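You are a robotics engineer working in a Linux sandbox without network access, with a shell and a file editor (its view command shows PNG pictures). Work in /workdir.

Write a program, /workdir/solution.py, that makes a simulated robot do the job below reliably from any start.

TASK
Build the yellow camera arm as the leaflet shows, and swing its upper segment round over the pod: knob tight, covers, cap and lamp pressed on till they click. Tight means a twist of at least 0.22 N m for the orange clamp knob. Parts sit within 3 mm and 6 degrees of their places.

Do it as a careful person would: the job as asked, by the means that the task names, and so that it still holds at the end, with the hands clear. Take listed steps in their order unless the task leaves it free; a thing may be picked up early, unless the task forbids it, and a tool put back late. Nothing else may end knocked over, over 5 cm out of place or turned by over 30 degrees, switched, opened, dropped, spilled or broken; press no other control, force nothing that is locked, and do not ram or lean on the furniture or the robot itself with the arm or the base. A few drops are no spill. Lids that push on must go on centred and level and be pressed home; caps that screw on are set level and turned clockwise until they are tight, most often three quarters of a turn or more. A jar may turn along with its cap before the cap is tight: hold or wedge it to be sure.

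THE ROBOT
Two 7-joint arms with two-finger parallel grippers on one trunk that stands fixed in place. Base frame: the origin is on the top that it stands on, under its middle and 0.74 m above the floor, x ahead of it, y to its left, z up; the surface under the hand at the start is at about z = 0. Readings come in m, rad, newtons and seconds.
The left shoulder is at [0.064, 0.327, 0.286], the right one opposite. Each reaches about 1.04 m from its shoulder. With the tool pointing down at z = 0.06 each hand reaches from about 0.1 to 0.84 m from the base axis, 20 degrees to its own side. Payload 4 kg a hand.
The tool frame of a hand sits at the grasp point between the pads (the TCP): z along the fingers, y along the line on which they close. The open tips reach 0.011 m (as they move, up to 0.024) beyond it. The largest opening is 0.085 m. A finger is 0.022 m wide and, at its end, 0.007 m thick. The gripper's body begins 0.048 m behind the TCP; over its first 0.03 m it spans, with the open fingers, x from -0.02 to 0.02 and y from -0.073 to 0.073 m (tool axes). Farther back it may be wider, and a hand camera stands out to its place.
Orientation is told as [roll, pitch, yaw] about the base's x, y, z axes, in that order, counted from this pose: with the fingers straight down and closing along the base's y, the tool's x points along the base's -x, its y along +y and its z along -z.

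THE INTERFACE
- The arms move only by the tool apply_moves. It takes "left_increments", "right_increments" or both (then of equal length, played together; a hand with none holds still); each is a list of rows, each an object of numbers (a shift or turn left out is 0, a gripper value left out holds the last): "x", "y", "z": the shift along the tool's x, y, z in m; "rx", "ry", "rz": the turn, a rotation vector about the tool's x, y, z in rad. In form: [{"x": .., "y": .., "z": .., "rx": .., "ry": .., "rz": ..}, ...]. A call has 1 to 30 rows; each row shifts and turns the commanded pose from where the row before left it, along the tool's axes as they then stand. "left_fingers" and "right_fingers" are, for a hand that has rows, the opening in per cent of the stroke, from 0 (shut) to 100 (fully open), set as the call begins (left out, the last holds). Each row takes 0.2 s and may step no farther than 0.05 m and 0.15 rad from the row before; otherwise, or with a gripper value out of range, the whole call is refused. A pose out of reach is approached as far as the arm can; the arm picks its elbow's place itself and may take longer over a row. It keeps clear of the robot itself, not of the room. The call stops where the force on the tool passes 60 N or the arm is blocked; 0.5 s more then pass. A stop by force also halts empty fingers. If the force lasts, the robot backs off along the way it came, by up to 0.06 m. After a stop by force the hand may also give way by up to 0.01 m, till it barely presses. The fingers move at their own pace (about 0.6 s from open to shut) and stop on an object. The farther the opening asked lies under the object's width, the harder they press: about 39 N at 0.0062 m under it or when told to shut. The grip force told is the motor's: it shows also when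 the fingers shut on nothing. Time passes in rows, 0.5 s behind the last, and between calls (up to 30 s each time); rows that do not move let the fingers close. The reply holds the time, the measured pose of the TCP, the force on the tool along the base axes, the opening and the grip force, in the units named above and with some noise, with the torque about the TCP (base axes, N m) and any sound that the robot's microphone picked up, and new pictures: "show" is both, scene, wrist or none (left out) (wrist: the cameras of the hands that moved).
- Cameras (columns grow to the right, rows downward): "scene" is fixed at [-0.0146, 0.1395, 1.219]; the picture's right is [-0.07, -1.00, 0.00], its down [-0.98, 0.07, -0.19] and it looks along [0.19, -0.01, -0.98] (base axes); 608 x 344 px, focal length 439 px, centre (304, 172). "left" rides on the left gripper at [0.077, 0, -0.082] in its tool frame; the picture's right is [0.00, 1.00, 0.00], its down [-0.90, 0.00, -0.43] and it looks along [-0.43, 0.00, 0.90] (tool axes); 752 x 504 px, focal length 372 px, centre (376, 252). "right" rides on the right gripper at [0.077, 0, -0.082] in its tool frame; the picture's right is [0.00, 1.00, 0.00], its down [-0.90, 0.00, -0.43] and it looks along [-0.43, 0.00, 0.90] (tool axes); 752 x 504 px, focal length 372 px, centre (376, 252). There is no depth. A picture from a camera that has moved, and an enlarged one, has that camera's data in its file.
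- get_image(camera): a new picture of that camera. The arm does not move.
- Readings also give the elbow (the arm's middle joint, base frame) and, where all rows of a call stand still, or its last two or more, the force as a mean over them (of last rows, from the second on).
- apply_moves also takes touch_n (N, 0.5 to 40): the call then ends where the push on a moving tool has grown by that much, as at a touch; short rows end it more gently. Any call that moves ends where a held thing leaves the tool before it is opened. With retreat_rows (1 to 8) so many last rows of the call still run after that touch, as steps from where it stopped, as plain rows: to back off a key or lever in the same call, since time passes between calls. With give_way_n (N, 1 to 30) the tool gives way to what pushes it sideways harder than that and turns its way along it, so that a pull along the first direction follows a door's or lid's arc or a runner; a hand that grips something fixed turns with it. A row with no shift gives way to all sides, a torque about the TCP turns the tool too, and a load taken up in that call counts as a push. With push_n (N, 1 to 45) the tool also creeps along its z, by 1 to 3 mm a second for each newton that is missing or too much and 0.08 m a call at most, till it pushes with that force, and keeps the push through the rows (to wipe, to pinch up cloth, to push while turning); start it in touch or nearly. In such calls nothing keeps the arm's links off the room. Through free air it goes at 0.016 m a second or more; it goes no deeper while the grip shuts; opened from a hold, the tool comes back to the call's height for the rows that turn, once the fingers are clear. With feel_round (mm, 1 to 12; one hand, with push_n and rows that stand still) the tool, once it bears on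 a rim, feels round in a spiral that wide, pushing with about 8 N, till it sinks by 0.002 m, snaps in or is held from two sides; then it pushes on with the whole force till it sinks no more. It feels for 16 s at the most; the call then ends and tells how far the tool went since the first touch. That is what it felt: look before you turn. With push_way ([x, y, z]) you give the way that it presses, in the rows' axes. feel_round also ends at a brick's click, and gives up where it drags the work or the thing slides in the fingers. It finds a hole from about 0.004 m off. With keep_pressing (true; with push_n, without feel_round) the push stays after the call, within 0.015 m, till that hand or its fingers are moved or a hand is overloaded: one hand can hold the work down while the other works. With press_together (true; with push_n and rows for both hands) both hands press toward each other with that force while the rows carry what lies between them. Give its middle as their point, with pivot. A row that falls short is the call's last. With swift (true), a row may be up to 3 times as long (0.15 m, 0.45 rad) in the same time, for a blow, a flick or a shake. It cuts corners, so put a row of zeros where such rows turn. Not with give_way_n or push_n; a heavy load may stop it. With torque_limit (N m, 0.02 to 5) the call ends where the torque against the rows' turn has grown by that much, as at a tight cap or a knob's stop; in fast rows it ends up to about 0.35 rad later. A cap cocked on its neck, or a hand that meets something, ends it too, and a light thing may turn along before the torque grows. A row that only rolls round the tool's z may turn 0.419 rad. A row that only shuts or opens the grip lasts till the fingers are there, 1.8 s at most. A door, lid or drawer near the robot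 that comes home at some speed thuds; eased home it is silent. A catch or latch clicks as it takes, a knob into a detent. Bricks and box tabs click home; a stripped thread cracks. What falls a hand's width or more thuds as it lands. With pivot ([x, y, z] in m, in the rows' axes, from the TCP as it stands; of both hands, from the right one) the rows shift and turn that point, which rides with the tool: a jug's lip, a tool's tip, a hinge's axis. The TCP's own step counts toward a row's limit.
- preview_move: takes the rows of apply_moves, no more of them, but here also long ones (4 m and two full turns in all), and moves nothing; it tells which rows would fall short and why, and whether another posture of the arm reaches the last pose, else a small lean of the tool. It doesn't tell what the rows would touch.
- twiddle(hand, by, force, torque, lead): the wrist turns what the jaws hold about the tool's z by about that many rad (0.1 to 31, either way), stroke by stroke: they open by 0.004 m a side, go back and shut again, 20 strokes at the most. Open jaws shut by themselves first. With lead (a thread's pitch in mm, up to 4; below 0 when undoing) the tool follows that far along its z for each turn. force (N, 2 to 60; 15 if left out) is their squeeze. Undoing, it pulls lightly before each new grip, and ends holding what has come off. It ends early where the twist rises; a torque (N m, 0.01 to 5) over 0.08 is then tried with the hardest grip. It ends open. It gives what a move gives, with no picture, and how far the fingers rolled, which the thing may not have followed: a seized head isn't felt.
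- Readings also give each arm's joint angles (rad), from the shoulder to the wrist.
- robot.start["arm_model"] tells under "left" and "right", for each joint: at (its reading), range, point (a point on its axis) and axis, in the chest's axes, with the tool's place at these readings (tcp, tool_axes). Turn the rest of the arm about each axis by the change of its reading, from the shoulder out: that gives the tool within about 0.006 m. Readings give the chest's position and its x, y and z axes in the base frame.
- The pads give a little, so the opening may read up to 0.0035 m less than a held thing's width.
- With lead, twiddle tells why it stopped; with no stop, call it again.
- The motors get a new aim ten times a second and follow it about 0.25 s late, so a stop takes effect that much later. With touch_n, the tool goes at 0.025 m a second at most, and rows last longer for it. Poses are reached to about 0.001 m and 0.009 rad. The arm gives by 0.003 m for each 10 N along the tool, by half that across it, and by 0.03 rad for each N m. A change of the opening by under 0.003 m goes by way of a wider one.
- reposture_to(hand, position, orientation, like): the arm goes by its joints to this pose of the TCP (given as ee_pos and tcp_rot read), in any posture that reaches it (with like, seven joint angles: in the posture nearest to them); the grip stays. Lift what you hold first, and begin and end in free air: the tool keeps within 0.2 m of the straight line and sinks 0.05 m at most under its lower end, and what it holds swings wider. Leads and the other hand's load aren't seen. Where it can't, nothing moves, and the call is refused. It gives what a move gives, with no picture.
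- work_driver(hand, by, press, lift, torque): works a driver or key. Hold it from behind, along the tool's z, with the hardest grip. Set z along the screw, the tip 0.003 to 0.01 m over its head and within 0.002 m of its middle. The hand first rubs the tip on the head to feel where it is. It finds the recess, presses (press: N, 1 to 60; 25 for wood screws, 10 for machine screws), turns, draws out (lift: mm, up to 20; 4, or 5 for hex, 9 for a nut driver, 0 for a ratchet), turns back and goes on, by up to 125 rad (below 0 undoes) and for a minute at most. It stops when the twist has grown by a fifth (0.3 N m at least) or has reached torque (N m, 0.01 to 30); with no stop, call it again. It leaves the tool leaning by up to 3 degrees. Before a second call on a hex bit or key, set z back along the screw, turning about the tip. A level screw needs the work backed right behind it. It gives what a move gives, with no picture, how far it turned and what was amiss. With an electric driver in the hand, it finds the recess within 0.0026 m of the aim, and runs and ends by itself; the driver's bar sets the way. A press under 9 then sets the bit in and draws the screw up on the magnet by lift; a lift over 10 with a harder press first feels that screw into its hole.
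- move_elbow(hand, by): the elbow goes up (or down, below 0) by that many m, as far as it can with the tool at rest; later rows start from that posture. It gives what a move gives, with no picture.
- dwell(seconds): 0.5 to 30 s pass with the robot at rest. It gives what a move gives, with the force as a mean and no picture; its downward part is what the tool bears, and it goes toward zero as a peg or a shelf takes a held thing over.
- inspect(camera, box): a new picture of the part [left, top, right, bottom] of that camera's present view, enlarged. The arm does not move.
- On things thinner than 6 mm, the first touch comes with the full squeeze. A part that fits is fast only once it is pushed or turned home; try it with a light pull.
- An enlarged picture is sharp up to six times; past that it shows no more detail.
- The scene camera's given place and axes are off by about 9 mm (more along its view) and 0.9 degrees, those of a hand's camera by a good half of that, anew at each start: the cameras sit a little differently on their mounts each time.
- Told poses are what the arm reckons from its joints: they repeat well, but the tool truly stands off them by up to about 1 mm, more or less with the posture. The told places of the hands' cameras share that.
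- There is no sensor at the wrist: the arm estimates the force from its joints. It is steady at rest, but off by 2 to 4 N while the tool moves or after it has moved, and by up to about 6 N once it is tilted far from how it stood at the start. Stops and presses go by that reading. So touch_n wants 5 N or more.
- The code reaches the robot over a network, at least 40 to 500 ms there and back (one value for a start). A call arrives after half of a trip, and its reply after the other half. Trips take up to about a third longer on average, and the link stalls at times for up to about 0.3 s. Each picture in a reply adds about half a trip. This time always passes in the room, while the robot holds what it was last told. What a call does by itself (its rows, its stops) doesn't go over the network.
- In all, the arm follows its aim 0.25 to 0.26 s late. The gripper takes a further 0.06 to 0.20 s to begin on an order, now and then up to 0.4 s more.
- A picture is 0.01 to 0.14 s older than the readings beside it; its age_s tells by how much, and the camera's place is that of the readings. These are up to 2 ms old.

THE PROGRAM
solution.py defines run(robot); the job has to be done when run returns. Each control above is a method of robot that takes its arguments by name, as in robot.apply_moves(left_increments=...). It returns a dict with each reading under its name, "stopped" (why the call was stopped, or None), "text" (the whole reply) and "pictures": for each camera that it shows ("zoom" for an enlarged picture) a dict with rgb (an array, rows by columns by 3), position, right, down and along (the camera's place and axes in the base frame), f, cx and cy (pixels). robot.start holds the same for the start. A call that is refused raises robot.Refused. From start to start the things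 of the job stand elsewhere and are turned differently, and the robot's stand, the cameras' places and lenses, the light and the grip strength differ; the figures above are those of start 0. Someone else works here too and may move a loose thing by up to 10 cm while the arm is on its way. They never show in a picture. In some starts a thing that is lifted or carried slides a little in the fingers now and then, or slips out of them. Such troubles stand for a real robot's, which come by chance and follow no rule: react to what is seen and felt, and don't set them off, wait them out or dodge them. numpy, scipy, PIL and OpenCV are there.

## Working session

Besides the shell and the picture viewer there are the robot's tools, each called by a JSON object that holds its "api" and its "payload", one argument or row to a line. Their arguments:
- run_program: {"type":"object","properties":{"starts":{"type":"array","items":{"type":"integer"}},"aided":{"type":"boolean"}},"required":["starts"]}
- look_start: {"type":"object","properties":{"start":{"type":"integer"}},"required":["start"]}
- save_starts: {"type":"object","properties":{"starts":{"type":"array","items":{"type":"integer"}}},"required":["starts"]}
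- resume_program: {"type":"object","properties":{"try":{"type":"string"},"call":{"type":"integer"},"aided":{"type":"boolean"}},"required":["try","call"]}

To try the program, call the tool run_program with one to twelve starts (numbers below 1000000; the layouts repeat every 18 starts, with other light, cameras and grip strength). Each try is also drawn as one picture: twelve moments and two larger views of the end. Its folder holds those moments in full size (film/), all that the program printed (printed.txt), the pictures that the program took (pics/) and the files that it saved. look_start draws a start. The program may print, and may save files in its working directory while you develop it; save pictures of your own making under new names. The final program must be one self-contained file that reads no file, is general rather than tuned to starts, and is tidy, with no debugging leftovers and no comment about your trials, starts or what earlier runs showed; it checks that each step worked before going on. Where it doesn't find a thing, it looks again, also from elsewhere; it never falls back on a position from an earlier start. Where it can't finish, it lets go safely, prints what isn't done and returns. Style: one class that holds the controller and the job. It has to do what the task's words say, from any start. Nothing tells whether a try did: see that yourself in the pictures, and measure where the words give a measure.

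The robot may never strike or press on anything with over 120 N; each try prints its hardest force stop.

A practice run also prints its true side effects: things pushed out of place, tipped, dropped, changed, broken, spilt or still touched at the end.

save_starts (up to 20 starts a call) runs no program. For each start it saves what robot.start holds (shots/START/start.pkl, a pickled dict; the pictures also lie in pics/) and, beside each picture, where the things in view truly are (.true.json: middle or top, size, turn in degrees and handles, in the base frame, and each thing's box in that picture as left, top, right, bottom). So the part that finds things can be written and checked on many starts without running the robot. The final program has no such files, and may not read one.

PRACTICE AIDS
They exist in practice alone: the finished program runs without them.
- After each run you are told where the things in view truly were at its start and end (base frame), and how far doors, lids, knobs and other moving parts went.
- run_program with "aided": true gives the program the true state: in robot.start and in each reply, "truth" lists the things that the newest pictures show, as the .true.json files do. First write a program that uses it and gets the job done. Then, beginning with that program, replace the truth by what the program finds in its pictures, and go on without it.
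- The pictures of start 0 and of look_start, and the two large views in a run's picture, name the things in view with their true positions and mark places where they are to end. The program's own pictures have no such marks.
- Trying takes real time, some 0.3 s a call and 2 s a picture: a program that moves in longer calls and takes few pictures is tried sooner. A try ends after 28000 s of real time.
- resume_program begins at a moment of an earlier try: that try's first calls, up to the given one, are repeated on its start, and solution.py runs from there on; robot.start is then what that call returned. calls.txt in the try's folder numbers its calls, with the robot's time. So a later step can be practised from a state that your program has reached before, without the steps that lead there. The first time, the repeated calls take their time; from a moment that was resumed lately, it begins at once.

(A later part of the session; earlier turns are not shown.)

```bash
cd /workdir; ls; ls dev dev/src; wc -l dev/src/*; cat dev/src/10_head.py dev/src/20_shapes.py
```

```text
dev
pics
runs
shots
solution.py
start0
dev:
ba.py
ba_ref.pkl
base.py
build.py
cal0.pkl
common.py
core.py
d1.py
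d2.py
d3.py
d4.py
f1.py
f2.py
f3.py
fake.py
grid.py
ikfit.py
kin.py
kin0.py
lay.py
lg.sh
m1.py
m2.py
m3.py
m4.py
m5.py
m6.py
m7.py
m8.py
m9.py
mont.py
off.py
ov0.png
ov1.png
overview.py
pm.py
rigs.py
sf.py
src
t.png
t2.png
t_a.py
t_data.py
t_s.py
vv.py

dev/src:
10_head.py
20_shapes.py
30_motion.py
40_edges.py
50_finding.py
60_handling.py
  103 dev/src/10_head.py
   66 dev/src/20_shapes.py
  294 dev/src/30_motion.py
  226 dev/src/40_edges.py
   82 dev/src/50_finding.py
  102 dev/src/60_handling.py
  873 total
"""Builds the yellow camera arm of the leaflet with two arms and their hand cameras.

Poses are 4 x 4 matrices; shapes are written in mm and kept in m. The rig is the base plate with its
post: its frame stands on the bench under the post, x away from the label and y towards the lug.
"""
from types import SimpleNamespace as Record

import cv2
import numpy as np
from scipy.fft import fft2, ifft2, next_fast_len
from scipy.sparse.csgraph import dijkstra
from scipy.spatial.transform import Rotation

MM = 0.001
DEG = np.pi / 180
GRAIN = 0.2 * MM
inv = np.linalg.inv
norm = np.linalg.norm


def shift(x=0.0, y=0.0, z=0.0):
    offset = np.stack(np.broadcast_arrays(x, y, z), -1)
    pose = np.tile(np.eye(4), offset.shape[:-1] + (1, 1))
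    pose[..., :3, 3] = offset
    return pose


def turn(axis, angle):
    i, j = {'x': (1, 2), 'y': (2, 0), 'z': (0, 1)}[axis]
    pose = np.tile(np.eye(4), np.shape(angle) + (1, 1))
    pose[..., i, i] = pose[..., j, j] = np.cos(angle)
    pose[..., j, i] = np.sin(angle)
    pose[..., i, j] = -np.sin(angle)
    return pose


def motion(step):
    """The pose for a shift and a rotation vector."""
    step = np.asarray(step, float)
    pose = shift(*np.moveaxis(step[..., :3], -1, 0))
    pose[..., :3, :3] = Rotation.from_rotvec(step[..., 3:]).as_matrix()
    return pose


def step_of(pose):
    """The shift and the rotation vector of a pose."""
    return np.concatenate([pose[..., :3, 3], Rotation.from_matrix(pose[..., :3, :3]).as_rotvec()], -1)


def carry(pose, points):
    return points @ np.swapaxes(pose[..., :3, :3], -1, -2) + pose[..., None, :3, 3]


def heading(vector):
    return np.arctan2(vector[..., 1], vector[..., 0])


def fingertip(width):
    """How far the fingertips reach beyond the TCP at this opening."""
    return np.sqrt(0.0575 ** 2 - (width / 2 - 0.0055) ** 2) - 0.033


def solid(profile, at=(0, 0), core=(0, 0), taper=0.0, hollow=False):
    """A profile of (radius, height) pairs, anticlockwise, swept round a rectangle of half sides `core`.

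    Along x the radius grows by `taper` for each unit of length. A hollow solid is cut out of those before it.
    """
    profile = np.reshape(profile, (-1, 2)) * MM
    (radius, high), low = profile.max(0), profile[:, 1].min()
    section = np.zeros((int((high - low) / GRAIN) + 2, int(radius / GRAIN) + 3), np.uint8)
    cv2.fillPoly(section, [np.round((profile - (0, low)) / GRAIN).astype(int)], 1)
    return Record(profile=profile, at=np.array([*at, 0]) * MM, core=np.array(core) * MM, taper=taper, hollow=hollow,
                  radius=radius, low=low, high=high, section=section > 0)


def block(radius, low, high, bore=0, **where):
    return solid((bore, low, radius, low, radius, high, bore, high), **where)


DOWN = turn('x', np.pi)
FULLY_OPEN = 0.085
LENS = shift(0.077, 0, -0.082) @ turn('y', -25.5 * DEG) @ turn('z', 90 * DEG)

# Balls (x, y, z, radius) round the gripper: those of a finger count from its tip's inner edge.
FINGER_BALLS = MM * np.array([
    (7.5, 3.5, -3.5, 3.5), (2.5, 3.5, -3.5, 3.5), (4.5, 7, -12, 7), (4.5, 7, -21, 7), (4.5, 7, -31, 7),
    (5, 16, -42, 9), (13, 8, -45, 7), (7, 26, -51, 9), (7, 26, -64, 11)])
HAND_BALLS = MM * np.array([
    (0, 0, -69, 21), (0, 28, -72, 22), (0, -28, -72, 22), (0, 55, -76, 19), (0, -55, -76, 19),
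    (0, 0, -112, 43), (0, 0, -150, 49), (84, 0, -100, 23), (55, 0, -115, 22), (60, 25, -155, 30),
    (60, -25, -155, 30), (-40, 0, -102, 26)])
# Boxes that hide things from the hand camera: two corners, counted from a fingertip's inner edge.
GRIPPER_BOXES = MM * np.array([((-12, -0.5, -39), (12, 8, 1)), ((-9, 0, -45), (9, 15, -4)),
                               ((-20, -4, -120), (20, 35, -37)), ((-20, -50, -120), (20, 60, -56))])
RAY_STEPS = MM * np.concatenate([[1, 2], np.arange(3.5, 40, 2.5), np.arange(42, 130, 6)])
# Balls along the arm: from joint, to joint, share of the way, radius with a margin.
LINK_BALLS = np.array([
    (1, 3, 0.45, 0.065), (1, 3, 0.62, 0.065), (1, 3, 0.8, 0.07), (3, 5, 0, 0.09), (3, 5, 0.25, 0.07),
    (3, 5, 0.5, 0.06), (3, 5, 0.75, 0.065), (5, 7, 0, 0.075), (5, 7, 0.18, 0.062), (5, 7, 0.35, 0.055)])
# The robot's camera mast as rods: one end, other end, radius.
MAST = (((0, 0, 0), (0, 0, 0.045), 0.058), ((0, 0, 0), (0, 0, 0.12), 0.028),
        ((-0.125, 0, 0.1), (0.095, 0, 0.1), 0.027), ((0, 0, 0.1), (-0.19, 0, 0.78), 0.028),
        ((-0.19, 0, 0.75), (-0.15, 0, 1.05), 0.07))

FINGER = [block(4.7, 0.15, 1.65, at=(0, 18.75), core=(6.3, 14.05)),
          block(4.7, 1.65, 6.75, at=(0, 18.75), core=(6.3, 14.05)),
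          block(0.3, 6.75, 13.5, at=(0, 21.4), core=(7, 15))]

# The two segments of the yellow arm both count from the foot of its elbow, with x along the segment.
LOWER = [block(25.6, 0, 27.8, at=(85, 0), core=(85, 0)), block(20.3, 0, 27.8, at=(197.5, 0), core=(27.5, 0), taper=-0.19),
         block(20.6, 27.8, 49.6, at=(170, 0)), block(22.5, 27.8, 37), block(12.2, -1, 51, at=(170, 0), hollow=True),
         block(4.3, -1, 29, at=(225, 0), hollow=True), block(0.3, 20.5, 28, at=(85, 0), core=(39.7, 9.1), hollow=True)]
UPPER = [block(21.9, 37, 58.2, at=(59, 0), core=(59, 0), taper=-0.019), block(7.35, 58.2, 64),
         block(14.5, 36, 59, at=(118, 0), hollow=True), block(0.3, 51, 58.4, at=(60, 0), core=(27.9, 9.1), hollow=True)]
SHAPES = {
    'rig': [block(0.5, 0, 8, at=(-47.5, -95), core=(96, 178.2)), block(0.3, 8, 8.2, at=(-122, -60), core=(9.4, 64.5)),
            solid((20.5, 8, 28, 8, 28, 20, 22, 20, 20.5, 18.5), at=(-102.2, -229)),
            solid((0, 8, 43.8, 8, 43.8, 18, 30.2, 30.5, 0, 30.5)), solid((0, 30.5, 30.2, 30.5, 27.8, 80, 0, 80)),
            solid((0, 80, 12, 80, 12, 135.6, 10.1, 137.5, 0, 137.5)),
            solid((0, 137.5, 3.8, 137.5, 3.8, 161.8, 2.8, 162.8, 0, 162.8)),
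            solid((4.3, 64.5, 15, 64.5, 15, 87.3, 5.8, 87.3, 4.3, 85.8), at=(0, 55)),
            block(0.5, 65, 80, at=(0, 36), core=(10.5, 10.5))],
    'holder': [block(0.5, 0, 4, core=(67.5, 33.5)), block(0.5, 4, 26, core=(61.5, 25.5)),
               block(11, 6, 27, at=(-34, 0), hollow=True), block(5, 6, 27, at=(41, 0), hollow=True)],
    'arm': LOWER + UPPER, 'lower': LOWER, 'upper': UPPER,
    'pod': [solid((0, 0, 18.4, 0, 21.2, 36.5, 23.2, 37, 23.2, 43.2, 25.4, 43.2, 25.4, 44.6, 0, 44.6)),
            block(22.7, 44.6, 44.8)],
    'ring': [solid((12.6, 0, 25.85, 0, 25.85, 7.7, 13.5, 7.7, 12.6, 6.8))],
    'washer': [solid((4.4, 0, 19.85, 0, 19.85, 7.7, 5.3, 7.7, 4.4, 6.8))],
    'pin': [solid((0, 0, 2.5, 0, 3.8, 2.5, 3.8, 42, 7.5, 42, 7.5, 46.5, 9, 48.5, 9, 61, 8.2, 63.2, 6, 64, 0, 64))],
    'knob': [block(12.1, 0, 10), block(19.85, 10, 19.8),
             solid((0, 19.8, 19.4, 19.8, 19.4, 22.3, 18.85, 24.5, 17.3, 26.2, 15.2, 26.8, 0, 26.8))],
    'cap': [block(18, 0, 7.5), solid((0, 7.5, 18, 7.5, 18, 11, 17.6, 12.7, 16.4, 13.9, 14.8, 14.4, 0, 14.4))],
    'short': [block(0.5, 0, 5.2, core=(26.9, 7.8)), block(1.5, 5.2, 12.3, core=(29, 11.3))],
    'long': [block(0.5, 0, 5.2, core=(38.9, 7.8)), block(1.5, 5.2, 12.3, core=(41, 11.3))],
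    'sleeve': [solid((10.3, 0, 13.9, 0, 13.9, 22, 20.05, 22, 20.05, 29.6, 11.8, 29.6, 10.3, 28.1))],
    'camera': [block(10, 0, 46), solid((0, 46, 17.5, 46, 19.05, 47.5, 19.05, 79.7, 17.1, 81.7, 0, 81.7)),
               solid((0, 81.7, 6.05, 81.7, 6.05, 86.7, 5.05, 87.7, 0, 87.7))],
    'lamp': [block(12, 0, 7.5), solid((0, 7.5, 12, 7.5, 12, 20, 11.3, 23, 9.3, 25.1, 6.6, 25.9, 0, 25.9))],
}


def part(base, place, entry, width, tips, along=0, pinch=None, repeats=24, clicks=False):
    """Where a part goes on its base and how it is held, from figures in mm.

    `entry` is the height above its place at which it starts to engage. The pads close across `width` with
    their tips at the height `tips`, or round the height `pinch` when the part lies on its side. `repeats`
    tells in how many turns about its axis it fits.
    """
    return Record(base=base, place=shift(*np.array(place) * MM), entry=entry * MM, width=width * MM, tips=tips * MM,
                  along=along * MM, pinch=(pinch or tips + 4) * MM, clicks=clicks,
                  turns=turn('z', np.arange(repeats) * 2 * np.pi / repeats))


PARTS = {
    'pod': part('rig', (-102.2, -229, 8), entry=12, width=50, tips=25),
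    'ring': part('rig', (0, 0, 80), entry=83, width=50, tips=1.3),
    'arm': part('rig', (0, -170, 88), entry=75, width=50.8, tips=6, along=110, repeats=1),
    'pin': part('lower', (225, 0, -14), entry=42, width=18, tips=45, pinch=58),
    'washer': part('rig', (0, 0, 138), entry=25, width=37, tips=1.3),
    'knob': part('rig', (0, 0, 146), entry=17, width=39, tips=9, pinch=16),
    'cap': part('upper', (0, 0, 58.2), entry=6, width=36, tips=2, pinch=7, clicks=True),
    'short': part('upper', (60, 0, 53), entry=5, width=26, tips=6.6, repeats=2, clicks=True),
    'long': part('lower', (85, 0, 22.7), entry=5, width=26, tips=6.6, repeats=2, clicks=True),
    'sleeve': part('upper', (118, 0, 36.2), entry=22, width=39, tips=23.3, pinch=26),
    'camera': part('sleeve', (0, 0, -16.2), entry=46, width=38, tips=55, pinch=64),
    'lamp': part('camera', (0, 0, 81.7), entry=6, width=24, tips=5, pinch=14, clicks=True),
}
PARTS['arm'].place = PARTS['arm'].place @ turn('z', 90 * DEG)
```

```bash
cd /workdir; cat dev/src/30_motion.py
```

```text
class CameraArmBuilder:
    """The controller of both arms, their eyes, and the job."""

    def __init__(self, robot):
        self.robot = robot
        self.arms = [self.describe_arm(side) for side in ('left', 'right')]
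        self.poses = {}
        self.clutter = None
        self.random = np.random.default_rng(0)
        self.note(robot.start)

    # ---- Talking to the robot

    def note(self, reply):
        for arm in self.arms:
            arm.q = np.array(reply[arm.side + '_joint angles'])
            arm.width = reply[arm.side + '_width']
            arm.pose = shift(*reply[arm.side + '_ee_pos'])
            arm.pose[:3, :3] = Rotation.from_euler('xyz', reply[arm.side + '_tcp_rot']).as_matrix() * (-1, 1, -1)
        return reply

    def call(self, control, **arguments):
        return self.note(getattr(self.robot, control)(**arguments))

    def play(self, arm, steps, opening=None, **options):
        """Plays rows of six numbers; ends early where the robot stops a call."""
        rows = [dict(zip(('x', 'y', 'z', 'rx', 'ry', 'rz'), map(float, step))) for step in steps]
        if opening is not None:
            options[arm.side + '_fingers'] = float(np.clip(100 * opening / FULLY_OPEN, 0, 100))
        for first in range(0, len(rows), 30):
            reply = self.call('apply_moves', **{arm.side + '_increments': rows[first:first + 30]}, **options)
            if reply['stopped']:
                break
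        return reply

    def glide(self, arm, *targets, pace=0.04, **options):
        """Moves the tool along straight lines through these poses, by at most `pace` a row."""
        poses = [arm.pose]
        for target in targets:
            step = step_of(inv(poses[-1]) @ target)
            count = int(max(norm(step[:3]) / pace, norm(step[3:]) / 0.14)) + 1
            poses += list(poses[-1] @ motion(np.arange(1, count + 1)[:, None] / count * step))
        poses = np.array(poses)
        return self.play(arm, step_of(inv(poses[:-1]) @ poses[1:]), **options)

    # ---- Kinematics

    def describe_arm(self, side):
        """Turns the robot's arm model back to zero joint angles, where the arm stands straight up."""
        model = self.robot.start['arm_model'][side]
        points, axes = np.array(model['point'] + [model['tcp']]), np.array(model['axis'])
        tool = np.eye(4)
        tool[:3, :3] = np.transpose(model['tool_axes'])
        for i in reversed(range(7)):
            back = Rotation.from_rotvec(-model['at'][i] * axes[i] / norm(axes[i])).as_matrix()
            points[i:] = (points[i:] - points[i]) @ back.T + points[i]
            axes[i:] = axes[i:] @ back.T
            tool[:3, :3] = back @ tool[:3, :3]
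        points += self.robot.start['chest position']
        return Record(side=side, base=points[0], links=shift(*np.diff(points, axis=0).T), tool=np.round(tool),
                      sign=np.sign(axes[:, 1] + axes[:, 2]), limits=np.array(model['range']),
                      shoulder=np.array([*points[0, :2], points[1, 2]]), lengths=np.diff(points[1::2, 2]),
                      lens=LENS, lens_support=0, first_view=None, held=None, hold=None)

    @staticmethod
    def forward(arm, q):
        """The tool's pose, the joints' places with the TCP, and the joints' axes."""
        frame = shift(*arm.base)
        places, axes = [], []
        for i in range(7):
            frame = frame @ turn('zy'[i % 2], q[..., i] * arm.sign[i])
            places.append(frame[..., :3, 3])
            axes.append(frame[..., :3, 2 - i % 2] * arm.sign[i])
            frame = frame @ arm.links[i]
        return frame @ arm.tool, np.stack(places + [frame[..., :3, 3]], -2), np.stack(axes, -2)

    def approach(self, arm, q, target, rounds, free=1.0):
        """Least joint motion towards a pose, which is also how the robot follows rows."""
        for _ in range(rounds):
            pose, places, axes = self.forward(arm, q)
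            jacobian = np.concatenate([np.cross(axes, places[..., 7:, :] - places[..., :7, :]), axes], -1) * free
            twist = np.cross(pose[..., :3, :3], target[..., :3, :3], axis=-2).sum(-1) / 2
            error = np.concatenate([target[..., :3, 3] - pose[..., :3, 3], twist], -1)
            normal = np.swapaxes(jacobian, -1, -2) @ jacobian + 1e-5 * np.eye(6)
            q = q + (jacobian @ np.linalg.solve(normal, error[..., None]))[..., 0]
        return q

    def inverse(self, arm, targets):
        """Joint angles with the elbow up for many tool poses, and how far they stay from the limits."""
        upper, fore, hand = arm.lengths
        wrist = targets[:, :3, 3] - hand * targets[:, :3, 2] - arm.shoulder
        span = norm(wrist, axis=1)
        elbow = np.arccos(np.clip((span ** 2 - upper ** 2 - fore ** 2) / (2 * upper * fore), -1, 0.999))
        lean = np.arccos(wrist[:, 2] / span) - np.arctan2(fore * np.sin(elbow), upper + fore * np.cos(elbow))
        rest = inv(turn('z', heading(wrist)) @ turn('y', lean + elbow)) @ targets @ inv(arm.tool)
        side = np.where(rest[:, 0, 2] < 0, -1, 1)
        q = np.stack([heading(wrist), lean, 0 * lean, elbow, np.arctan2(side * rest[:, 1, 2], side * rest[:, 0, 2]),
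                      side * np.arccos(np.clip(rest[:, 2, 2], -1, 1)),
                      np.arctan2(side * rest[:, 2, 1], -side * rest[:, 2, 0])], -1) * arm.sign
        q = self.approach(arm, q, targets, 3, free=(np.arange(7) != 2)[:, None])
        missed = norm(self.forward(arm, q)[0] - targets, axis=(1, 2)) > 0.003
        return q, np.where(missed, -1, self.slack(arm, q))

    @staticmethod
    def slack(arm, q):
        """The least angle to a joint limit, a stretched elbow or a straight wrist."""
        limits = np.minimum(q - arm.limits[:, 0], arm.limits[:, 1] - q).min(-1)
        return np.minimum(limits, np.minimum(q[..., 3] - 0.3, abs(q[..., 5]) - 0.25))

    # ---- Keeping clear of things

    @staticmethod
    def rod(one, other, radius):
        along = np.subtract(other, one)
        pose = shift(*np.add(one, other) / 2) @ turn('z', heading(along)) @ turn('y', np.arccos(along[2] / norm(along)))
        return pose, (0, 0, radius, norm(along) / 2)

    def obstacles(self, arm, skip, with_other):
        """Everything in the way as prisms: a pose, and half sides of the core, radius and half height."""
        prisms = [self.rod(*piece) for piece in MAST]
        for each in self.arms:
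            foot = each.shoulder * (1, 1, 0)
            extra = 0.0 if each is arm else 0.01
            prisms += [self.rod(foot, each.shoulder, 0.055 + extra),
                       self.rod(each.shoulder - (0, 0, 0.055), each.shoulder + (0, 0, 0.06), 0.085 + extra)]
            if each is not arm and with_other:
                pose, places, _ = self.forward(each, each.q)
                prisms += [self.rod(places[i], places[i + 2], 0.07) for i in (1, 3)]
                prisms += [self.rod(places[i] - (0, 0, 0.08), places[i] + (0, 0, 0.08), 0.085) for i in (3, 5)]
                prisms.append((pose @ shift(0.025, 0, -0.14), (0.02, 0.01, 0.07, 0.17)))
        for name, pose in self.poses.items():
            if name not in skip and name != arm.held:
                prisms += [(pose @ shift(*s.at[:2], (s.low + s.high) / 2),
                            (*s.core, s.radius + abs(s.taper) * s.core[0], (s.high - s.low) / 2))
                           for s in SHAPES[name] if not s.hollow]
        return inv([pose for pose, _ in prisms]).astype('f4'), np.array([size for _, size in prisms], 'f4')

    @staticmethod
    def hand_balls(width):
        finger = FINGER_BALLS + (0, width / 2, fingertip(width), 0)
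        return np.vstack([finger * (x, y, 1, 1) for x in (1, -1) for y in (1, -1)] + [HAND_BALLS])

    @staticmethod
    def load_balls(name, hold):
        """Balls round a held part, in the tool's frame."""
        balls = []
        for s in SHAPES[name]:
            along = np.linspace(-s.core[0], s.core[0], 1 + int(s.core[0] / 0.015))
            radius = max(s.radius + s.core[1], min((s.high - s.low) / 2, 0.012))
            heights = np.unique(np.clip([s.low + radius / 2, s.high - radius / 2], s.low, s.high))
            balls += [(*carry(hold, s.at + (x, 0, z))[0], radius) for x in along for z in heights if not s.hollow]
        return np.array(balls)

    def room_distance(self, points):
        """Distance to the bench, the wall behind it, and the leaflet and other things that stand about."""
        distance = points[..., 2]
        if 'rig' not in self.poses:
            return distance - 0.27
        depth = (points - self.poses['rig'][:3, 3]) @ self.poses['rig'][:3, 0]
        behind = np.maximum((distance - 1.4 * (depth - 0.055)) / 1.72, distance - 0.275)
        if self.clutter is not None:
            behind = np.maximum(behind, self.on_map(self.clutter, points))
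        return np.minimum(np.minimum(distance, behind), 0.285 - depth)

    def clearance(self, arm, q, width, load=None, skip=(), with_other=True):
        """The least distance of arm, hand and load from everything else, for many postures."""
        pose, places, _ = self.forward(arm, q)
        balls = self.hand_balls(width) if load is None else np.vstack([self.hand_balls(width), load])
        one, other, share = LINK_BALLS[:, 0].astype(int), LINK_BALLS[:, 1].astype(int), LINK_BALLS[:, 2:3]
        centres = np.concatenate([carry(pose, balls[:, :3]), places[:, one] * (1 - share) + places[:, other] * share], 1)
        frames, sizes = self.obstacles(arm, skip, with_other)
        points = centres.astype('f4')
        x, y, z = (abs(points @ frames[:, i, :3].T + frames[:, i, 3]) for i in range(3))
        radial = np.sqrt(np.maximum(x - sizes[:, 0], 0) ** 2 + np.maximum(y - sizes[:, 1], 0) ** 2) - sizes[:, 2]
        things = np.sqrt((np.maximum(radial, 0) ** 2 + np.maximum(z - sizes[:, 3], 0) ** 2).min(-1))
        radii = np.concatenate([balls[:, 3], LINK_BALLS[:, 3]])
        return (np.minimum(things, self.room_distance(centres)) - radii).min(-1)

    # ---- Travelling

    def path_is_free(self, arm, path, margin=0.02):
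        """Whether a row of postures keeps its margin; near tight ends it only has to gain room."""
        load = self.load_balls(arm.held, arm.hold) if arm.held else None
        clear = self.clearance(arm, path, arm.width, load)
        tool = self.forward(arm, path)[0][:, :3, 3]
        first, last = (clear[end] + 0.15 * norm(tool - tool[end], axis=1) - 0.003 for end in (0, -1))
        return np.all(clear >= np.minimum(margin, np.minimum(first, last)))

    def line(self, arm, one, other):
        """Postures on the straight line between two, a row apart."""
        poses = self.forward(arm, np.linspace(one, other, 9))[0]
        steps = step_of(inv(poses[:-1]) @ poses[1:])
        count = 8 * max(norm(steps[:, :3], axis=1).max() / 0.042, norm(steps[:, 3:], axis=1).max() / 0.135)
        return np.linspace(one, other, int(count) + 2)

    @staticmethod
    def tucked(azimuth, roll, lean=-0.1):
        """A posture with the hand drawn in and up, pointing down."""
        return np.array([azimuth, lean, 0, 1.7, 0, np.pi - 1.7 - lean, roll])

    def route(self, arm, goal):
        """The shortest free chain of straight joint moves, over lifted and drawn-in postures."""
        ends = np.array([arm.q, goal])
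        lifted, slack = self.inverse(arm, (shift(z=[[0.05], [0.11], [0.19]]) @ self.forward(arm, ends)[0]).reshape(-1, 4, 4))
        nodes = [*ends, *lifted[slack > 0]]
        for q in ends:
            nodes += [q + share * (self.tucked(q[0], q[6]) - q) for share in (0.3, 0.6, 1)]
        for extra in (0, 25, 50):
            nodes += [self.tucked(self.random.uniform(ends[:, 0].min() - 0.5, ends[:, 0].max() + 0.5),
                                  self.random.uniform(-2.5, 2.5), self.random.uniform(-0.6, 0.3)) for _ in range(extra)]
            clear = self.clearance(arm, np.array(nodes), arm.width) > 0.015
            nodes = nodes[:2] + [q for q, free in zip(nodes[2:], clear[2:]) if free and self.slack(arm, q) > -0.2]
            cost = norm(np.array(nodes)[:, None] - nodes, axis=2) + 0.3
            free = {}
            while len(free) < 150:
                previous = dijkstra(cost, indices=1, return_predecessors=True)[1]
                if previous[0] < 0:
                    break
                chain = [0]
                while chain[-1] != 1:
                    chain.append(previous[chain[-1]])
                for leg in zip(chain, chain[1:]):
                    if leg not in free:
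                        free[leg] = self.path_is_free(arm, self.line(arm, nodes[leg[0]], nodes[leg[1]]))
                    if not free[leg]:
                        cost[leg] = cost[leg[::-1]] = 0
                        break
                else:
                    return [nodes[i] for i in chain[1:]]
        return None

    def follow(self, arm, goal):
        """One straight joint move: by rows where the elbow won't wander, else joint by joint."""
        path = self.line(arm, arm.q, goal)
        poses = self.forward(arm, path)[0]
        expected = [arm.q]
        for pose in poses[1:]:
            expected.append(self.approach(arm, expected[-1], pose, 2))
        expected = np.array(expected)
        rows_work = self.slack(arm, expected).min() > 0.02 and self.path_is_free(arm, expected, 0.015)
        drift = abs(expected[-1] - goal).max()
        if not rows_work or drift > 0.45 or self.slack(arm, expected[-1]) < min(0.25, self.slack(arm, goal) - 0.03):
            pieces = int(norm(np.diff(poses[:, :3, 3], axis=0), axis=1).sum() / 0.6) + 1
            try:
                for q in np.linspace(arm.q, goal, pieces + 1)[1:]:
                    pose = self.forward(arm, q)[0]
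                    angles = Rotation.from_matrix(pose[:3, :3] * (-1, 1, -1)).as_euler('xyz')
                    reply = self.call('reposture_to', hand=arm.side, position=pose[:3, 3].tolist(),
                                      orientation=angles.tolist(), like=q.tolist())
                    if reply['stopped']:
                        break
                return reply
            except self.robot.Refused:
                if not rows_work:
                    raise RuntimeError('the robot refuses the way') from None
                poses = self.forward(arm, self.line(arm, arm.q, goal))[0]
        return self.glide(arm, *poses[1:], pace=0.048)

    def other(self, arm):
        return self.arms[arm is self.arms[0]]

    def park(self, arm, away_from):
        """Draws an arm in and turns it away from these postures of the other one."""
        worker, now = self.other(arm), arm.q
        options = np.array([self.tucked(azimuth, roll, lean) for azimuth in np.arange(-2.7, 2.8, 0.3)
                            for lean in (-0.1, -0.45) for roll in {np.clip(now[6], -2.4, 2.4), 0}])
        options = options[self.clearance(arm, options, arm.width) > 0.03]
        costs = norm(options - now, axis=1)
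        for i in np.argsort(costs):
            if costs[i] > costs.min():
                break
            arm.q = options[i]
            room = self.clearance(worker, away_from, worker.width) - np.minimum(
                self.clearance(worker, away_from, worker.width, with_other=False), 0.08)
            costs[i] += 100 * max(0, -room.min())
        arm.q = now
        for q in self.route(arm, options[costs.argmin()]) or []:
            self.follow(arm, q)

    def travel(self, arm, goal, then=()):
        """Takes an arm to a posture; the other makes room for that and for the postures `then`."""
        needed = np.array([*np.linspace(arm.q, goal, 6)[1:], *then])
        alone = np.minimum(self.clearance(arm, needed, arm.width, with_other=False), 0.04)
        if np.any(self.clearance(arm, needed, arm.width) < alone):
            self.park(self.other(arm), needed)
        chain = self.route(arm, goal)
        if chain is None:
            raise RuntimeError(f'no free way for the {arm.side} arm')
        for q in chain:
            reply = self.follow(arm, q)
            if reply['stopped'] or norm(arm.pose - self.forward(arm, q)[0]) > 0.06:
                raise RuntimeError(f'the {arm.side} arm was held up on its way')
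```

```bash
cd /workdir; cat dev/src/40_edges.py dev/src/50_finding.py
```

```text
    # ---- Pictures

    @staticmethod
    def view_of(arm, picture):
        image = cv2.GaussianBlur(np.sqrt(picture['rgb'].astype('f4') / 255), (0, 0), 0.7)
        return Record(pose=arm.pose @ arm.lens, f=picture['f'], centre=np.array([picture['cx'], picture['cy']]) - 0.5,
                      rgb=picture['rgb'], image=image, tool=arm.pose,
                      gripper=GRIPPER_BOXES + (0, arm.width / 2, fingertip(arm.width)))

    def look(self, arm, points=None):
        """A picture from the resting hand: whole, or enlarged to the part that holds these points."""
        self.call('dwell', seconds=0.5)
        if points is None:
            return self.view_of(arm, self.robot.get_image(camera=arm.side)['pictures'][arm.side])
        whole = Record(pose=arm.pose @ arm.lens, f=arm.first_view.f, centre=arm.first_view.centre)
        size = np.array(arm.first_view.rgb.shape[1::-1])
        pixels = np.clip(self.pixels(whole, points), 0, size)
        half = size * min(0.5, np.max((np.ptp(pixels, axis=0) / 2 + 25) / size))
        middle = np.clip((pixels.min(0) + pixels.max(0)) / 2, half, size - half)
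        box = np.round([*(middle - half), *(middle + half)]).astype(int).tolist()
        return self.view_of(arm, self.robot.inspect(camera=arm.side, box=box)['pictures']['zoom'])

    @staticmethod
    def pixels(view, points):
        local = (points - view.pose[:3, 3]) @ view.pose[:3, :3]
        return view.centre + view.f * local[..., :2] / np.maximum(local[..., 2:], 0.01)

    @staticmethod
    def on_level(view, pixels, height):
        """Where the rays through these pixels meet a level plane."""
        rays = (pixels - view.centre) / view.f @ view.pose[:3, :2].T + view.pose[:3, 2]
        return view.pose[:3, 3] + rays * (height - view.pose[2, 3]) / np.minimum(rays[..., 2:], -0.01)

    def in_sight(self, view, points, border=3):
        """Whether points are in the picture and not behind the gripper."""
        pixels = self.pixels(view, points)
        framed = np.all((pixels > border) & (pixels < np.array(view.rgb.shape[1::-1]) - border), -1)
        eye = carry(inv(view.tool), view.pose[:3, 3])[0] * (1, 0, 1)
        rays = carry(inv(view.tool), points) - eye
        rays[..., 1] = abs(rays[..., 1]) + 1e-9
        for corners in view.gripper:
            one, other = (corners[0] - eye) / rays, (corners[1] - eye) / rays
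            enters, leaves = np.minimum(one, other).max(-1), np.maximum(one, other).min(-1)
            framed &= (enters > leaves) | (enters > 0.99) | (leaves < 0)
        return framed

    # ---- Fitting shapes to the edges in pictures

    @staticmethod
    def inside(shape, points):
        filled = np.zeros(points.shape[:-1], bool)
        for s in shape:
            near = np.nonzero((points[..., 2] > s.low) & (points[..., 2] < s.high))
            local = points[near] - s.at
            nearest = np.clip(local[:, :2] + abs(local[:, 1:2]) * (s.taper, 0), -s.core, s.core)
            radial = np.maximum(norm(local[:, :2] - nearest, axis=1) - s.taper * nearest[:, 0], 0)
            hit = s.section[((local[:, 2] - s.low) / GRAIN + 0.5).astype(int),
                            np.minimum(radial / GRAIN + (0 if s.hollow else 1.5), s.section.shape[1] - 1).astype(int)]
            filled[near] = filled[near] & ~hit if s.hollow else filled[near] | hit
        return filled

    @staticmethod
    def contours(s, eye, spacing):
        """Points and directions along the sharp edges and the outline of one solid, seen from `eye`."""
        def shares(length):
            count = int(round(length / spacing))
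            return (np.arange(count) + 0.5) / max(count, 1)

        sides = np.diff(s.profile, axis=0, append=s.profile[:1])
        normals = sides[:, ::-1] * (1, -1) / norm(sides, axis=1, keepdims=True)
        corners = np.array([(1, 1), (-1, 1), (-1, -1), (1, -1)]) * s.core
        bounds = np.arange(5) * np.pi / 2 + np.array([0, 1, 0, -1, 0]) * np.arcsin(s.taper)
        eye = eye - s.at
        found = []
        for (radius, height), side, normal, before in zip(s.profile, sides, normals, np.roll(normals, 1, 0)):
            if radius == 0:
                continue
            angles, centres = [], []
            for corner, following, first, last in zip(corners, np.roll(corners, -1, 0), bounds, bounds[1:]):
                arc, straight = shares(radius * np.pi / 2), shares(norm(following - corner))
                angles += [first + arc * (last - first), last + 0 * straight]
                centres += [corner + 0 * arc[:, None], corner + straight[:, None] * (following - corner)]
                away, here = eye[:2] - corner, radius + s.taper * corner[0]
                if abs(normal[0]) < 0.2:
                    continue
                cosine = (here - normal[1] * (eye[2] - height) / normal[0]) / norm(away)
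                for angle in heading(away) + np.array([1, -1]) * np.arccos(cosine) if abs(cosine) < 1 else ():
                    if first <= angle % (2 * np.pi) < last:
                        out, along = np.array([np.cos(angle), np.sin(angle)]), shares(norm(side))[:, None]
                        way = np.array([*side[0] * out, side[1]])
                        found.append(np.hstack([(*(corner + here * out), height) + along * way,
                                                0 * along + way / norm(way)]))
            angles, centres = np.concatenate(angles), np.concatenate(centres)
            out = np.stack([np.cos(angles), np.sin(angles)], 1)
            rim = centres + (radius + s.taper * centres[:, :1]) * out
            sight = np.stack([np.sum((eye[:2] - rim) * out, 1), eye[2] - height + 0 * angles], 1)
            edge = ((sight @ normal) * (sight @ before) < 0) | (normal @ before < 0.8)
            found.append(np.column_stack([rim, height + 0 * angles, -out[:, 1], out[:, 0], 0 * angles])[edge])
        return np.vstack(found) + (*s.at, 0, 0, 0)

    def edges_from(self, eye, bodies, spacing, hiders=(), wanted=None):
        """Points and directions, in the base frame, along those edges of the bodies that show from `eye`."""
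        edges = []
        for shape, pose in bodies:
            local = np.vstack([self.contours(s, carry(inv(pose), eye)[0], spacing) for s in shape])
            edges.append(np.hstack([carry(pose, local[:, :3]), local[:, 3:] @ pose[:3, :3].T]))
        edges = np.vstack(edges)
        edges = edges[wanted(edges[:, :3])] if wanted else edges
        edges = edges[::len(edges) // 1200 + 1]
        toward = (eye - edges[:, :3]) / norm(eye - edges[:, :3], axis=1, keepdims=True)
        rays = edges[:, None, :3] + RAY_STEPS[:, None] * toward[:, None]
        hidden = abs(np.sum(toward * edges[:, 3:], 1)) > 0.97
        for shape, pose in [*bodies, *hiders]:
            hidden |= self.inside(shape, carry(inv(pose), rays)).any(1)
        return edges[~hidden]

    def visible_edges(self, view, bodies, hiders, near):
        """The edges that a view shows within a distance of a point, which `near` pairs."""
        eye = view.pose[:3, 3]
        spacing = np.clip(5 * norm(eye - near[0]) / view.f, 0.001, 0.004)
        return self.edges_from(eye, bodies, spacing, hiders,
                               lambda points: (norm(points - near[0], axis=1) < near[1]) & self.in_sight(view, points))

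    @staticmethod
    def edge_field(image, blur):
        """A complex number for each pixel: up to 1 on a clear edge, with twice the angle of its normal."""
        across, down = (cv2.Sobel(image, cv2.CV_32F, *order, scale=1 / 8) for order in ((1, 0), (0, 1)))
        parts = np.sum(across ** 2 - down ** 2, 2), 2 * np.sum(across * down, 2)
        energy = np.sum(across ** 2 + down ** 2, 2) + 0.03 ** 2
        even, odd = (cv2.GaussianBlur(part / energy, (0, 0), blur) for part in parts)
        return even + np.complex64(1j) * odd

    def picture_edges(self, view, edges, frame):
        """Pixels and normals of edges, and how the pixels move with the six motions of a frame."""
        points = edges[:, :3]
        pixels = self.pixels(view, points)
        along = self.pixels(view, points + 1e-4 * edges[:, 3:]) - pixels
        normals = along[:, ::-1] * (1, -1) / norm(along, axis=1, keepdims=True)
        moved = self.pixels(view, carry(frame @ motion(1e-5 * np.eye(6)) @ inv(frame), points))
        return pixels, normals, np.moveaxis(moved - pixels, 0, -1) / 1e-5

    @staticmethod
    def nearest_edges(view, pixels, normals, reach):
        """For each pixel the way along its normal to the likeliest edge, and that edge's strength up to 1."""
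        offsets = np.arange(-int(4 * reach) - 3, int(4 * reach) + 4) / 2
        spots = pixels[:, None] + offsets[:, None] * normals[:, None]
        colours = sum(cv2.remap(view.image, (spots + side * normals[:, None, ::-1] * (1, -1)).astype('f4'), None,
                                cv2.INTER_LINEAR, borderMode=cv2.BORDER_REPLICATE) for side in (-1.3, 0, 1.3)) / 3
        slope = norm(colours[:, 2:] - colours[:, :-2], axis=2)
        left, peak, right, offsets = slope[:, :-2], slope[:, 1:-1], slope[:, 2:], offsets[2:-2]
        strength = peak ** 2 / (peak ** 2 + 0.025 ** 2) * ((peak >= left) & (peak > right))
        best = np.arange(len(pixels)), (strength * np.exp(-0.5 * (offsets / reach) ** 2)).argmax(1)
        between = (right - left)[best] / np.maximum((2 * peak - left - right)[best], 1e-9) / 4
        return offsets[best[1]] + np.clip(between, -0.25, 0.25), strength[best]

    def search_edges(self, view, edges, frame, spread):
        """The motion of a frame, within twice its spread, that lays the most edge points on edges."""
        pixels, normals, moves = self.picture_edges(view, edges[::len(edges) // 250 + 1], frame)
        rates = np.sqrt(np.mean(np.sum(moves ** 2, 1), 0))
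        ranges, best, expected = 2 * spread * rates, np.zeros(6), np.exp(-2j * heading(normals)).astype('c8')
        while True:
            stride = 1.5
            while np.prod(2 * (ranges // stride) + 1) > 4000:
                stride *= 1.1
            grid = [np.linspace(-r, r, 2 * int(r // stride) + 1) * (r >= stride) for r in ranges]
            steps = best + np.stack(np.meshgrid(*grid), -1).reshape(-1, 6) / rates
            spots = [pixels[:, i].astype('f4') + steps.astype('f4') @ moves[:, i].T.astype('f4') for i in (0, 1)]
            size = view.rgb.shape[1::-1]
            low = [int(np.clip(s.min() - 3, 0, n - 8)) for s, n in zip(spots, size)]
            high = [int(np.clip(s.max() + 4, a + 8, n)) for s, n, a in zip(spots, size, low)]
            field = self.edge_field(view.image[low[1]:high[1], low[0]:high[0]], stride / 2.5)
            u, v = (np.clip(s - a + 0.5, 0, b - a - 1).astype(int) for s, a, b in zip(spots, low, high))
            scores = np.maximum((field[v, u] * expected).real, 0).mean(1)
            best = steps[np.argmax(scores * (1 - 0.012 * np.sum((steps / np.maximum(spread, 1e-9)) ** 2, 1)))]
            if stride < 2 or np.all(ranges <= 2.2 * stride):
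                return best
            ranges = np.minimum(ranges, 2.2 * stride)

    def fit(self, sights, frame, spread, hiders=(), within=1.0, search=True):
        """Moves bodies together till their edges lie on those in the pictures.

        `sights` pairs views with their bodies, and `spread` is the doubt about each of the six motions of
        `frame`. Only edges `within` that distance of the frame count. The result has the move in the base
        frame, the share of edge points that found an edge, their number, and the doubt that is left.
        """
        spread, step = np.array(spread, float), np.zeros(6)
        result = Record(move=np.eye(4), step=step, support=0.0, count=0, doubt=spread)
        for stage in ['search'] * search + ['settle']:
            start = frame @ motion(step) @ inv(frame)
            near = (start @ frame)[:3, 3], within
            seen = [(view, self.visible_edges(view, [(shape, start @ pose) for shape, pose in bodies], hiders, near))
                    for view, bodies in sights]
            seen = [(view, edges) for view, edges in seen if len(edges) > 8]
            if not seen:
                return result
            if stage == 'search':
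                step = self.search_edges(*seen[0], frame, spread)
        for reach in np.geomspace(2, 0.7, 7):
            move = frame @ motion(step) @ inv(frame) @ inv(start)
            rows, gaps, strengths = [], [], []
            for view, edges in seen:
                moved = np.hstack([carry(move, edges[:, :3]), edges[:, 3:] @ move[:3, :3].T])
                pixels, normals, moves = self.picture_edges(view, moved, frame)
                gap, strength = self.nearest_edges(view, pixels, normals, reach)
                rows.append(np.einsum('ni,nij->nj', normals, moves) * spread)
                gaps.append(gap)
                strengths.append(strength)
            rows, gaps, strengths = np.vstack(rows), np.concatenate(gaps), np.concatenate(strengths)
            weights = 0.3 * strengths * np.exp(-0.5 * (gaps / reach) ** 2)
            doubt = inv(rows.T * weights @ rows + np.eye(6))
            step = step + spread * (doubt @ (rows.T @ (weights * gaps) - step / np.maximum(spread, 1e-9)))
        return Record(move=frame @ motion(step) @ inv(frame), step=step, count=len(gaps),
                      support=np.mean(strengths * (abs(gaps) < 1.2)), doubt=spread * np.sqrt(np.diag(doubt)))

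    def calibrate(self, arm, view):
        """Finds where a hand's camera truly sits from the look of its open fingers, and corrects the view."""
        own = Record(**{**vars(view), 'pose': LENS, 'tool': np.eye(4), 'gripper': ()})
        fingers = turn('z', [0, np.pi]) @ shift(0, arm.width / 2, fingertip(arm.width)) @ turn('x', -np.pi / 2)
        frame, move = shift(z=0.005) @ turn('y', -41 * DEG), np.eye(4)
        for spread in ((7, 7, 8, 0, 0, 0), (0.7, 0.7, 2, 0, 6, 8), (0.5, 0.5, 1, 6, 6, 6)):
            found = self.fit([(own, [(FINGER, move @ pose) for pose in fingers])], move @ frame, np.array(spread) * MM)
            move = found.move @ move
        if found.support > arm.lens_support:
            arm.lens, arm.lens_support = inv(move) @ LENS, found.support
        view.pose = view.tool @ arm.lens

    # ---- Finding things

    def template(self, name, rest):
        """The edges of a resting thing from above, at the level where most of them lie."""
        bodies = [(SHAPES[name], rest)]
        middle = self.bounds(name, rest).mean(0) * (1, 1, 0)
        edges = self.edges_from(middle + (0, 0, 0.3), bodies, 0.0015)
        near = np.exp(-((edges[:, 2] - edges[:, 2:3]) / 0.007) ** 2)
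        best = np.argmax(near.sum(1) * (0.02 + edges[:, 2]) ** 0.3)
        reach = norm((edges[:, :3] - middle)[:, :2], axis=1).max()
        alike = len(SHAPES[name]) < 4 and abs(rest[2, 2]) > 0.99 and not SHAPES[name][0].core.any()
        return Record(points=(edges[:, :3] - middle) @ (1, 1j, 0), level=edges[best, 2], rest=shift(*-middle) @ rest,
                      values=-near[best] / near[best].sum() * np.exp(2j * heading(edges[:, 3:])),
                      cell=np.clip(reach / 28, 0.0014, 0.006), yaws=np.linspace(0, 2 * np.pi, 1 if alike else 64, endpoint=False))

    def candidates(self, view, name, rest, count=3):
        """The poses in which the template of a resting thing suits a view best."""
        template = self.template(name, rest)
        cell, eye = template.cell, view.pose[:3, 3]
        frame = self.on_level(view, np.array([(0, 0), (0, 1), (1, 0), (1, 1)]) * view.rgb.shape[1::-1], template.level)
        low, high = np.clip([frame.min(0), frame.max(0)], eye - 1.3 * eye[2], eye + 1.3 * eye[2])
        size = [next_fast_len(int(span / cell)) for span in (high - low)[:2]]
        points = shift(*np.meshgrid(low[0] + cell * np.arange(size[0]), low[1] + cell * np.arange(size[1])), template.level)[..., :3, 3]
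        sharp = cv2.GaussianBlur(view.image, (0, 0), max(0.3, 0.4 * cell * view.f / (eye[2] - template.level)))
        flat = cv2.remap(sharp, self.pixels(view, points).astype('f4'), None, cv2.INTER_LINEAR)
        field = fft2(self.edge_field(flat, 0.8) * self.in_sight(view, points.reshape(-1, 3), 6).reshape(size[::-1]))
        scores = []
        for yaw in template.yaws:
            spots, mask = template.points * np.exp(1j * yaw) / cell, np.zeros(size[::-1], 'c8')
            np.add.at(mask, (np.round(spots.imag).astype(int) % size[1], np.round(spots.real).astype(int) % size[0]),
                      template.values * np.exp(2j * yaw))
            scores.append(ifft2(field * fft2(mask).conj()).real)
        scores, found = np.array(scores), []
        for _ in range(count):
            k, v, u = np.unravel_index(scores.argmax(), scores.shape)
            found.append((scores[k, v, u], shift(*points[v, u, :2]) @ turn('z', template.yaws[k]) @ template.rest))
            scores[np.cos(template.yaws - template.yaws[k]) > 0.5, max(v - 6, 0):v + 7, max(u - 6, 0):u + 7] = 0
        return found

    def view_at(self, point, distance):
        """Takes whichever hand suits best over a point and returns what it sees."""
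        yaws, leans = np.meshgrid(np.arange(0, 360, 30) * DEG + self.random.uniform(0, 0.5), np.array([0, -14, -28, 15]) * DEG)
        cameras = shift(*point) @ turn('z', yaws.ravel()) @ DOWN @ turn('x', leans.ravel() + 0.1) @ shift(z=-distance)
        sight = np.array([(*carry(LENS, np.array([0, 0, z]))[0], 0.03) for z in np.arange(0.12, distance - 0.12, 0.05)])
        options = []
        for arm in self.arms:
            q, slack = self.inverse(arm, cameras @ turn('x', -0.1) @ inv(LENS))
            usable = (slack > 0.1) & (self.clearance(arm, q, arm.width, with_other=False) > 0.03) & (arm.held is None)
            blocked = np.clip(0.04 - self.clearance(arm, q, arm.width, sight.reshape(-1, 4)), 0, 0.05)
            costs = 0.4 * norm(q - arm.q, axis=1) + 3 * abs(leans.ravel() + 0.1) + 60 * blocked
            options += [(cost, arm, posture) for cost, posture in zip(costs[usable], q[usable])]
        if not options:
            return None
        _, arm, q = min(options, key=lambda option: option[0])
        self.travel(arm, q)
        return self.look(arm)

    def spot_rig(self, view):
        """Looks for the rig in one view and notes it if it shows clearly."""
        for _, pose in self.candidates(view, 'rig', np.eye(4)):
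            found = self.fit([(view, [(SHAPES['rig'], pose)])], pose @ shift(-0.05, -0.1), (0.004, 0.004, 0, 0, 0, 0.03))
            if found.support > 0.65 and found.count > 300:
                self.poses['rig'] = found.move @ pose
                return True
        return False

    def find_rig(self):
        """Calibrates the cameras and finds the rig, turning the hands about where they are if need be."""
        for arm in self.arms:
            arm.first_view = self.view_of(arm, self.robot.start['pictures'][arm.side])
            self.calibrate(arm, arm.first_view)
        if any(self.spot_rig(arm.first_view) for arm in self.arms):
            return
        for roll in (0, 1.5, -1.5):
            for arm in self.arms:
                self.travel(arm, self.tucked(arm.q[0], roll))
                view = self.look(arm)
                self.calibrate(arm, view)
                if self.spot_rig(view):
                    return
        raise RuntimeError('the base plate is not in sight')
```

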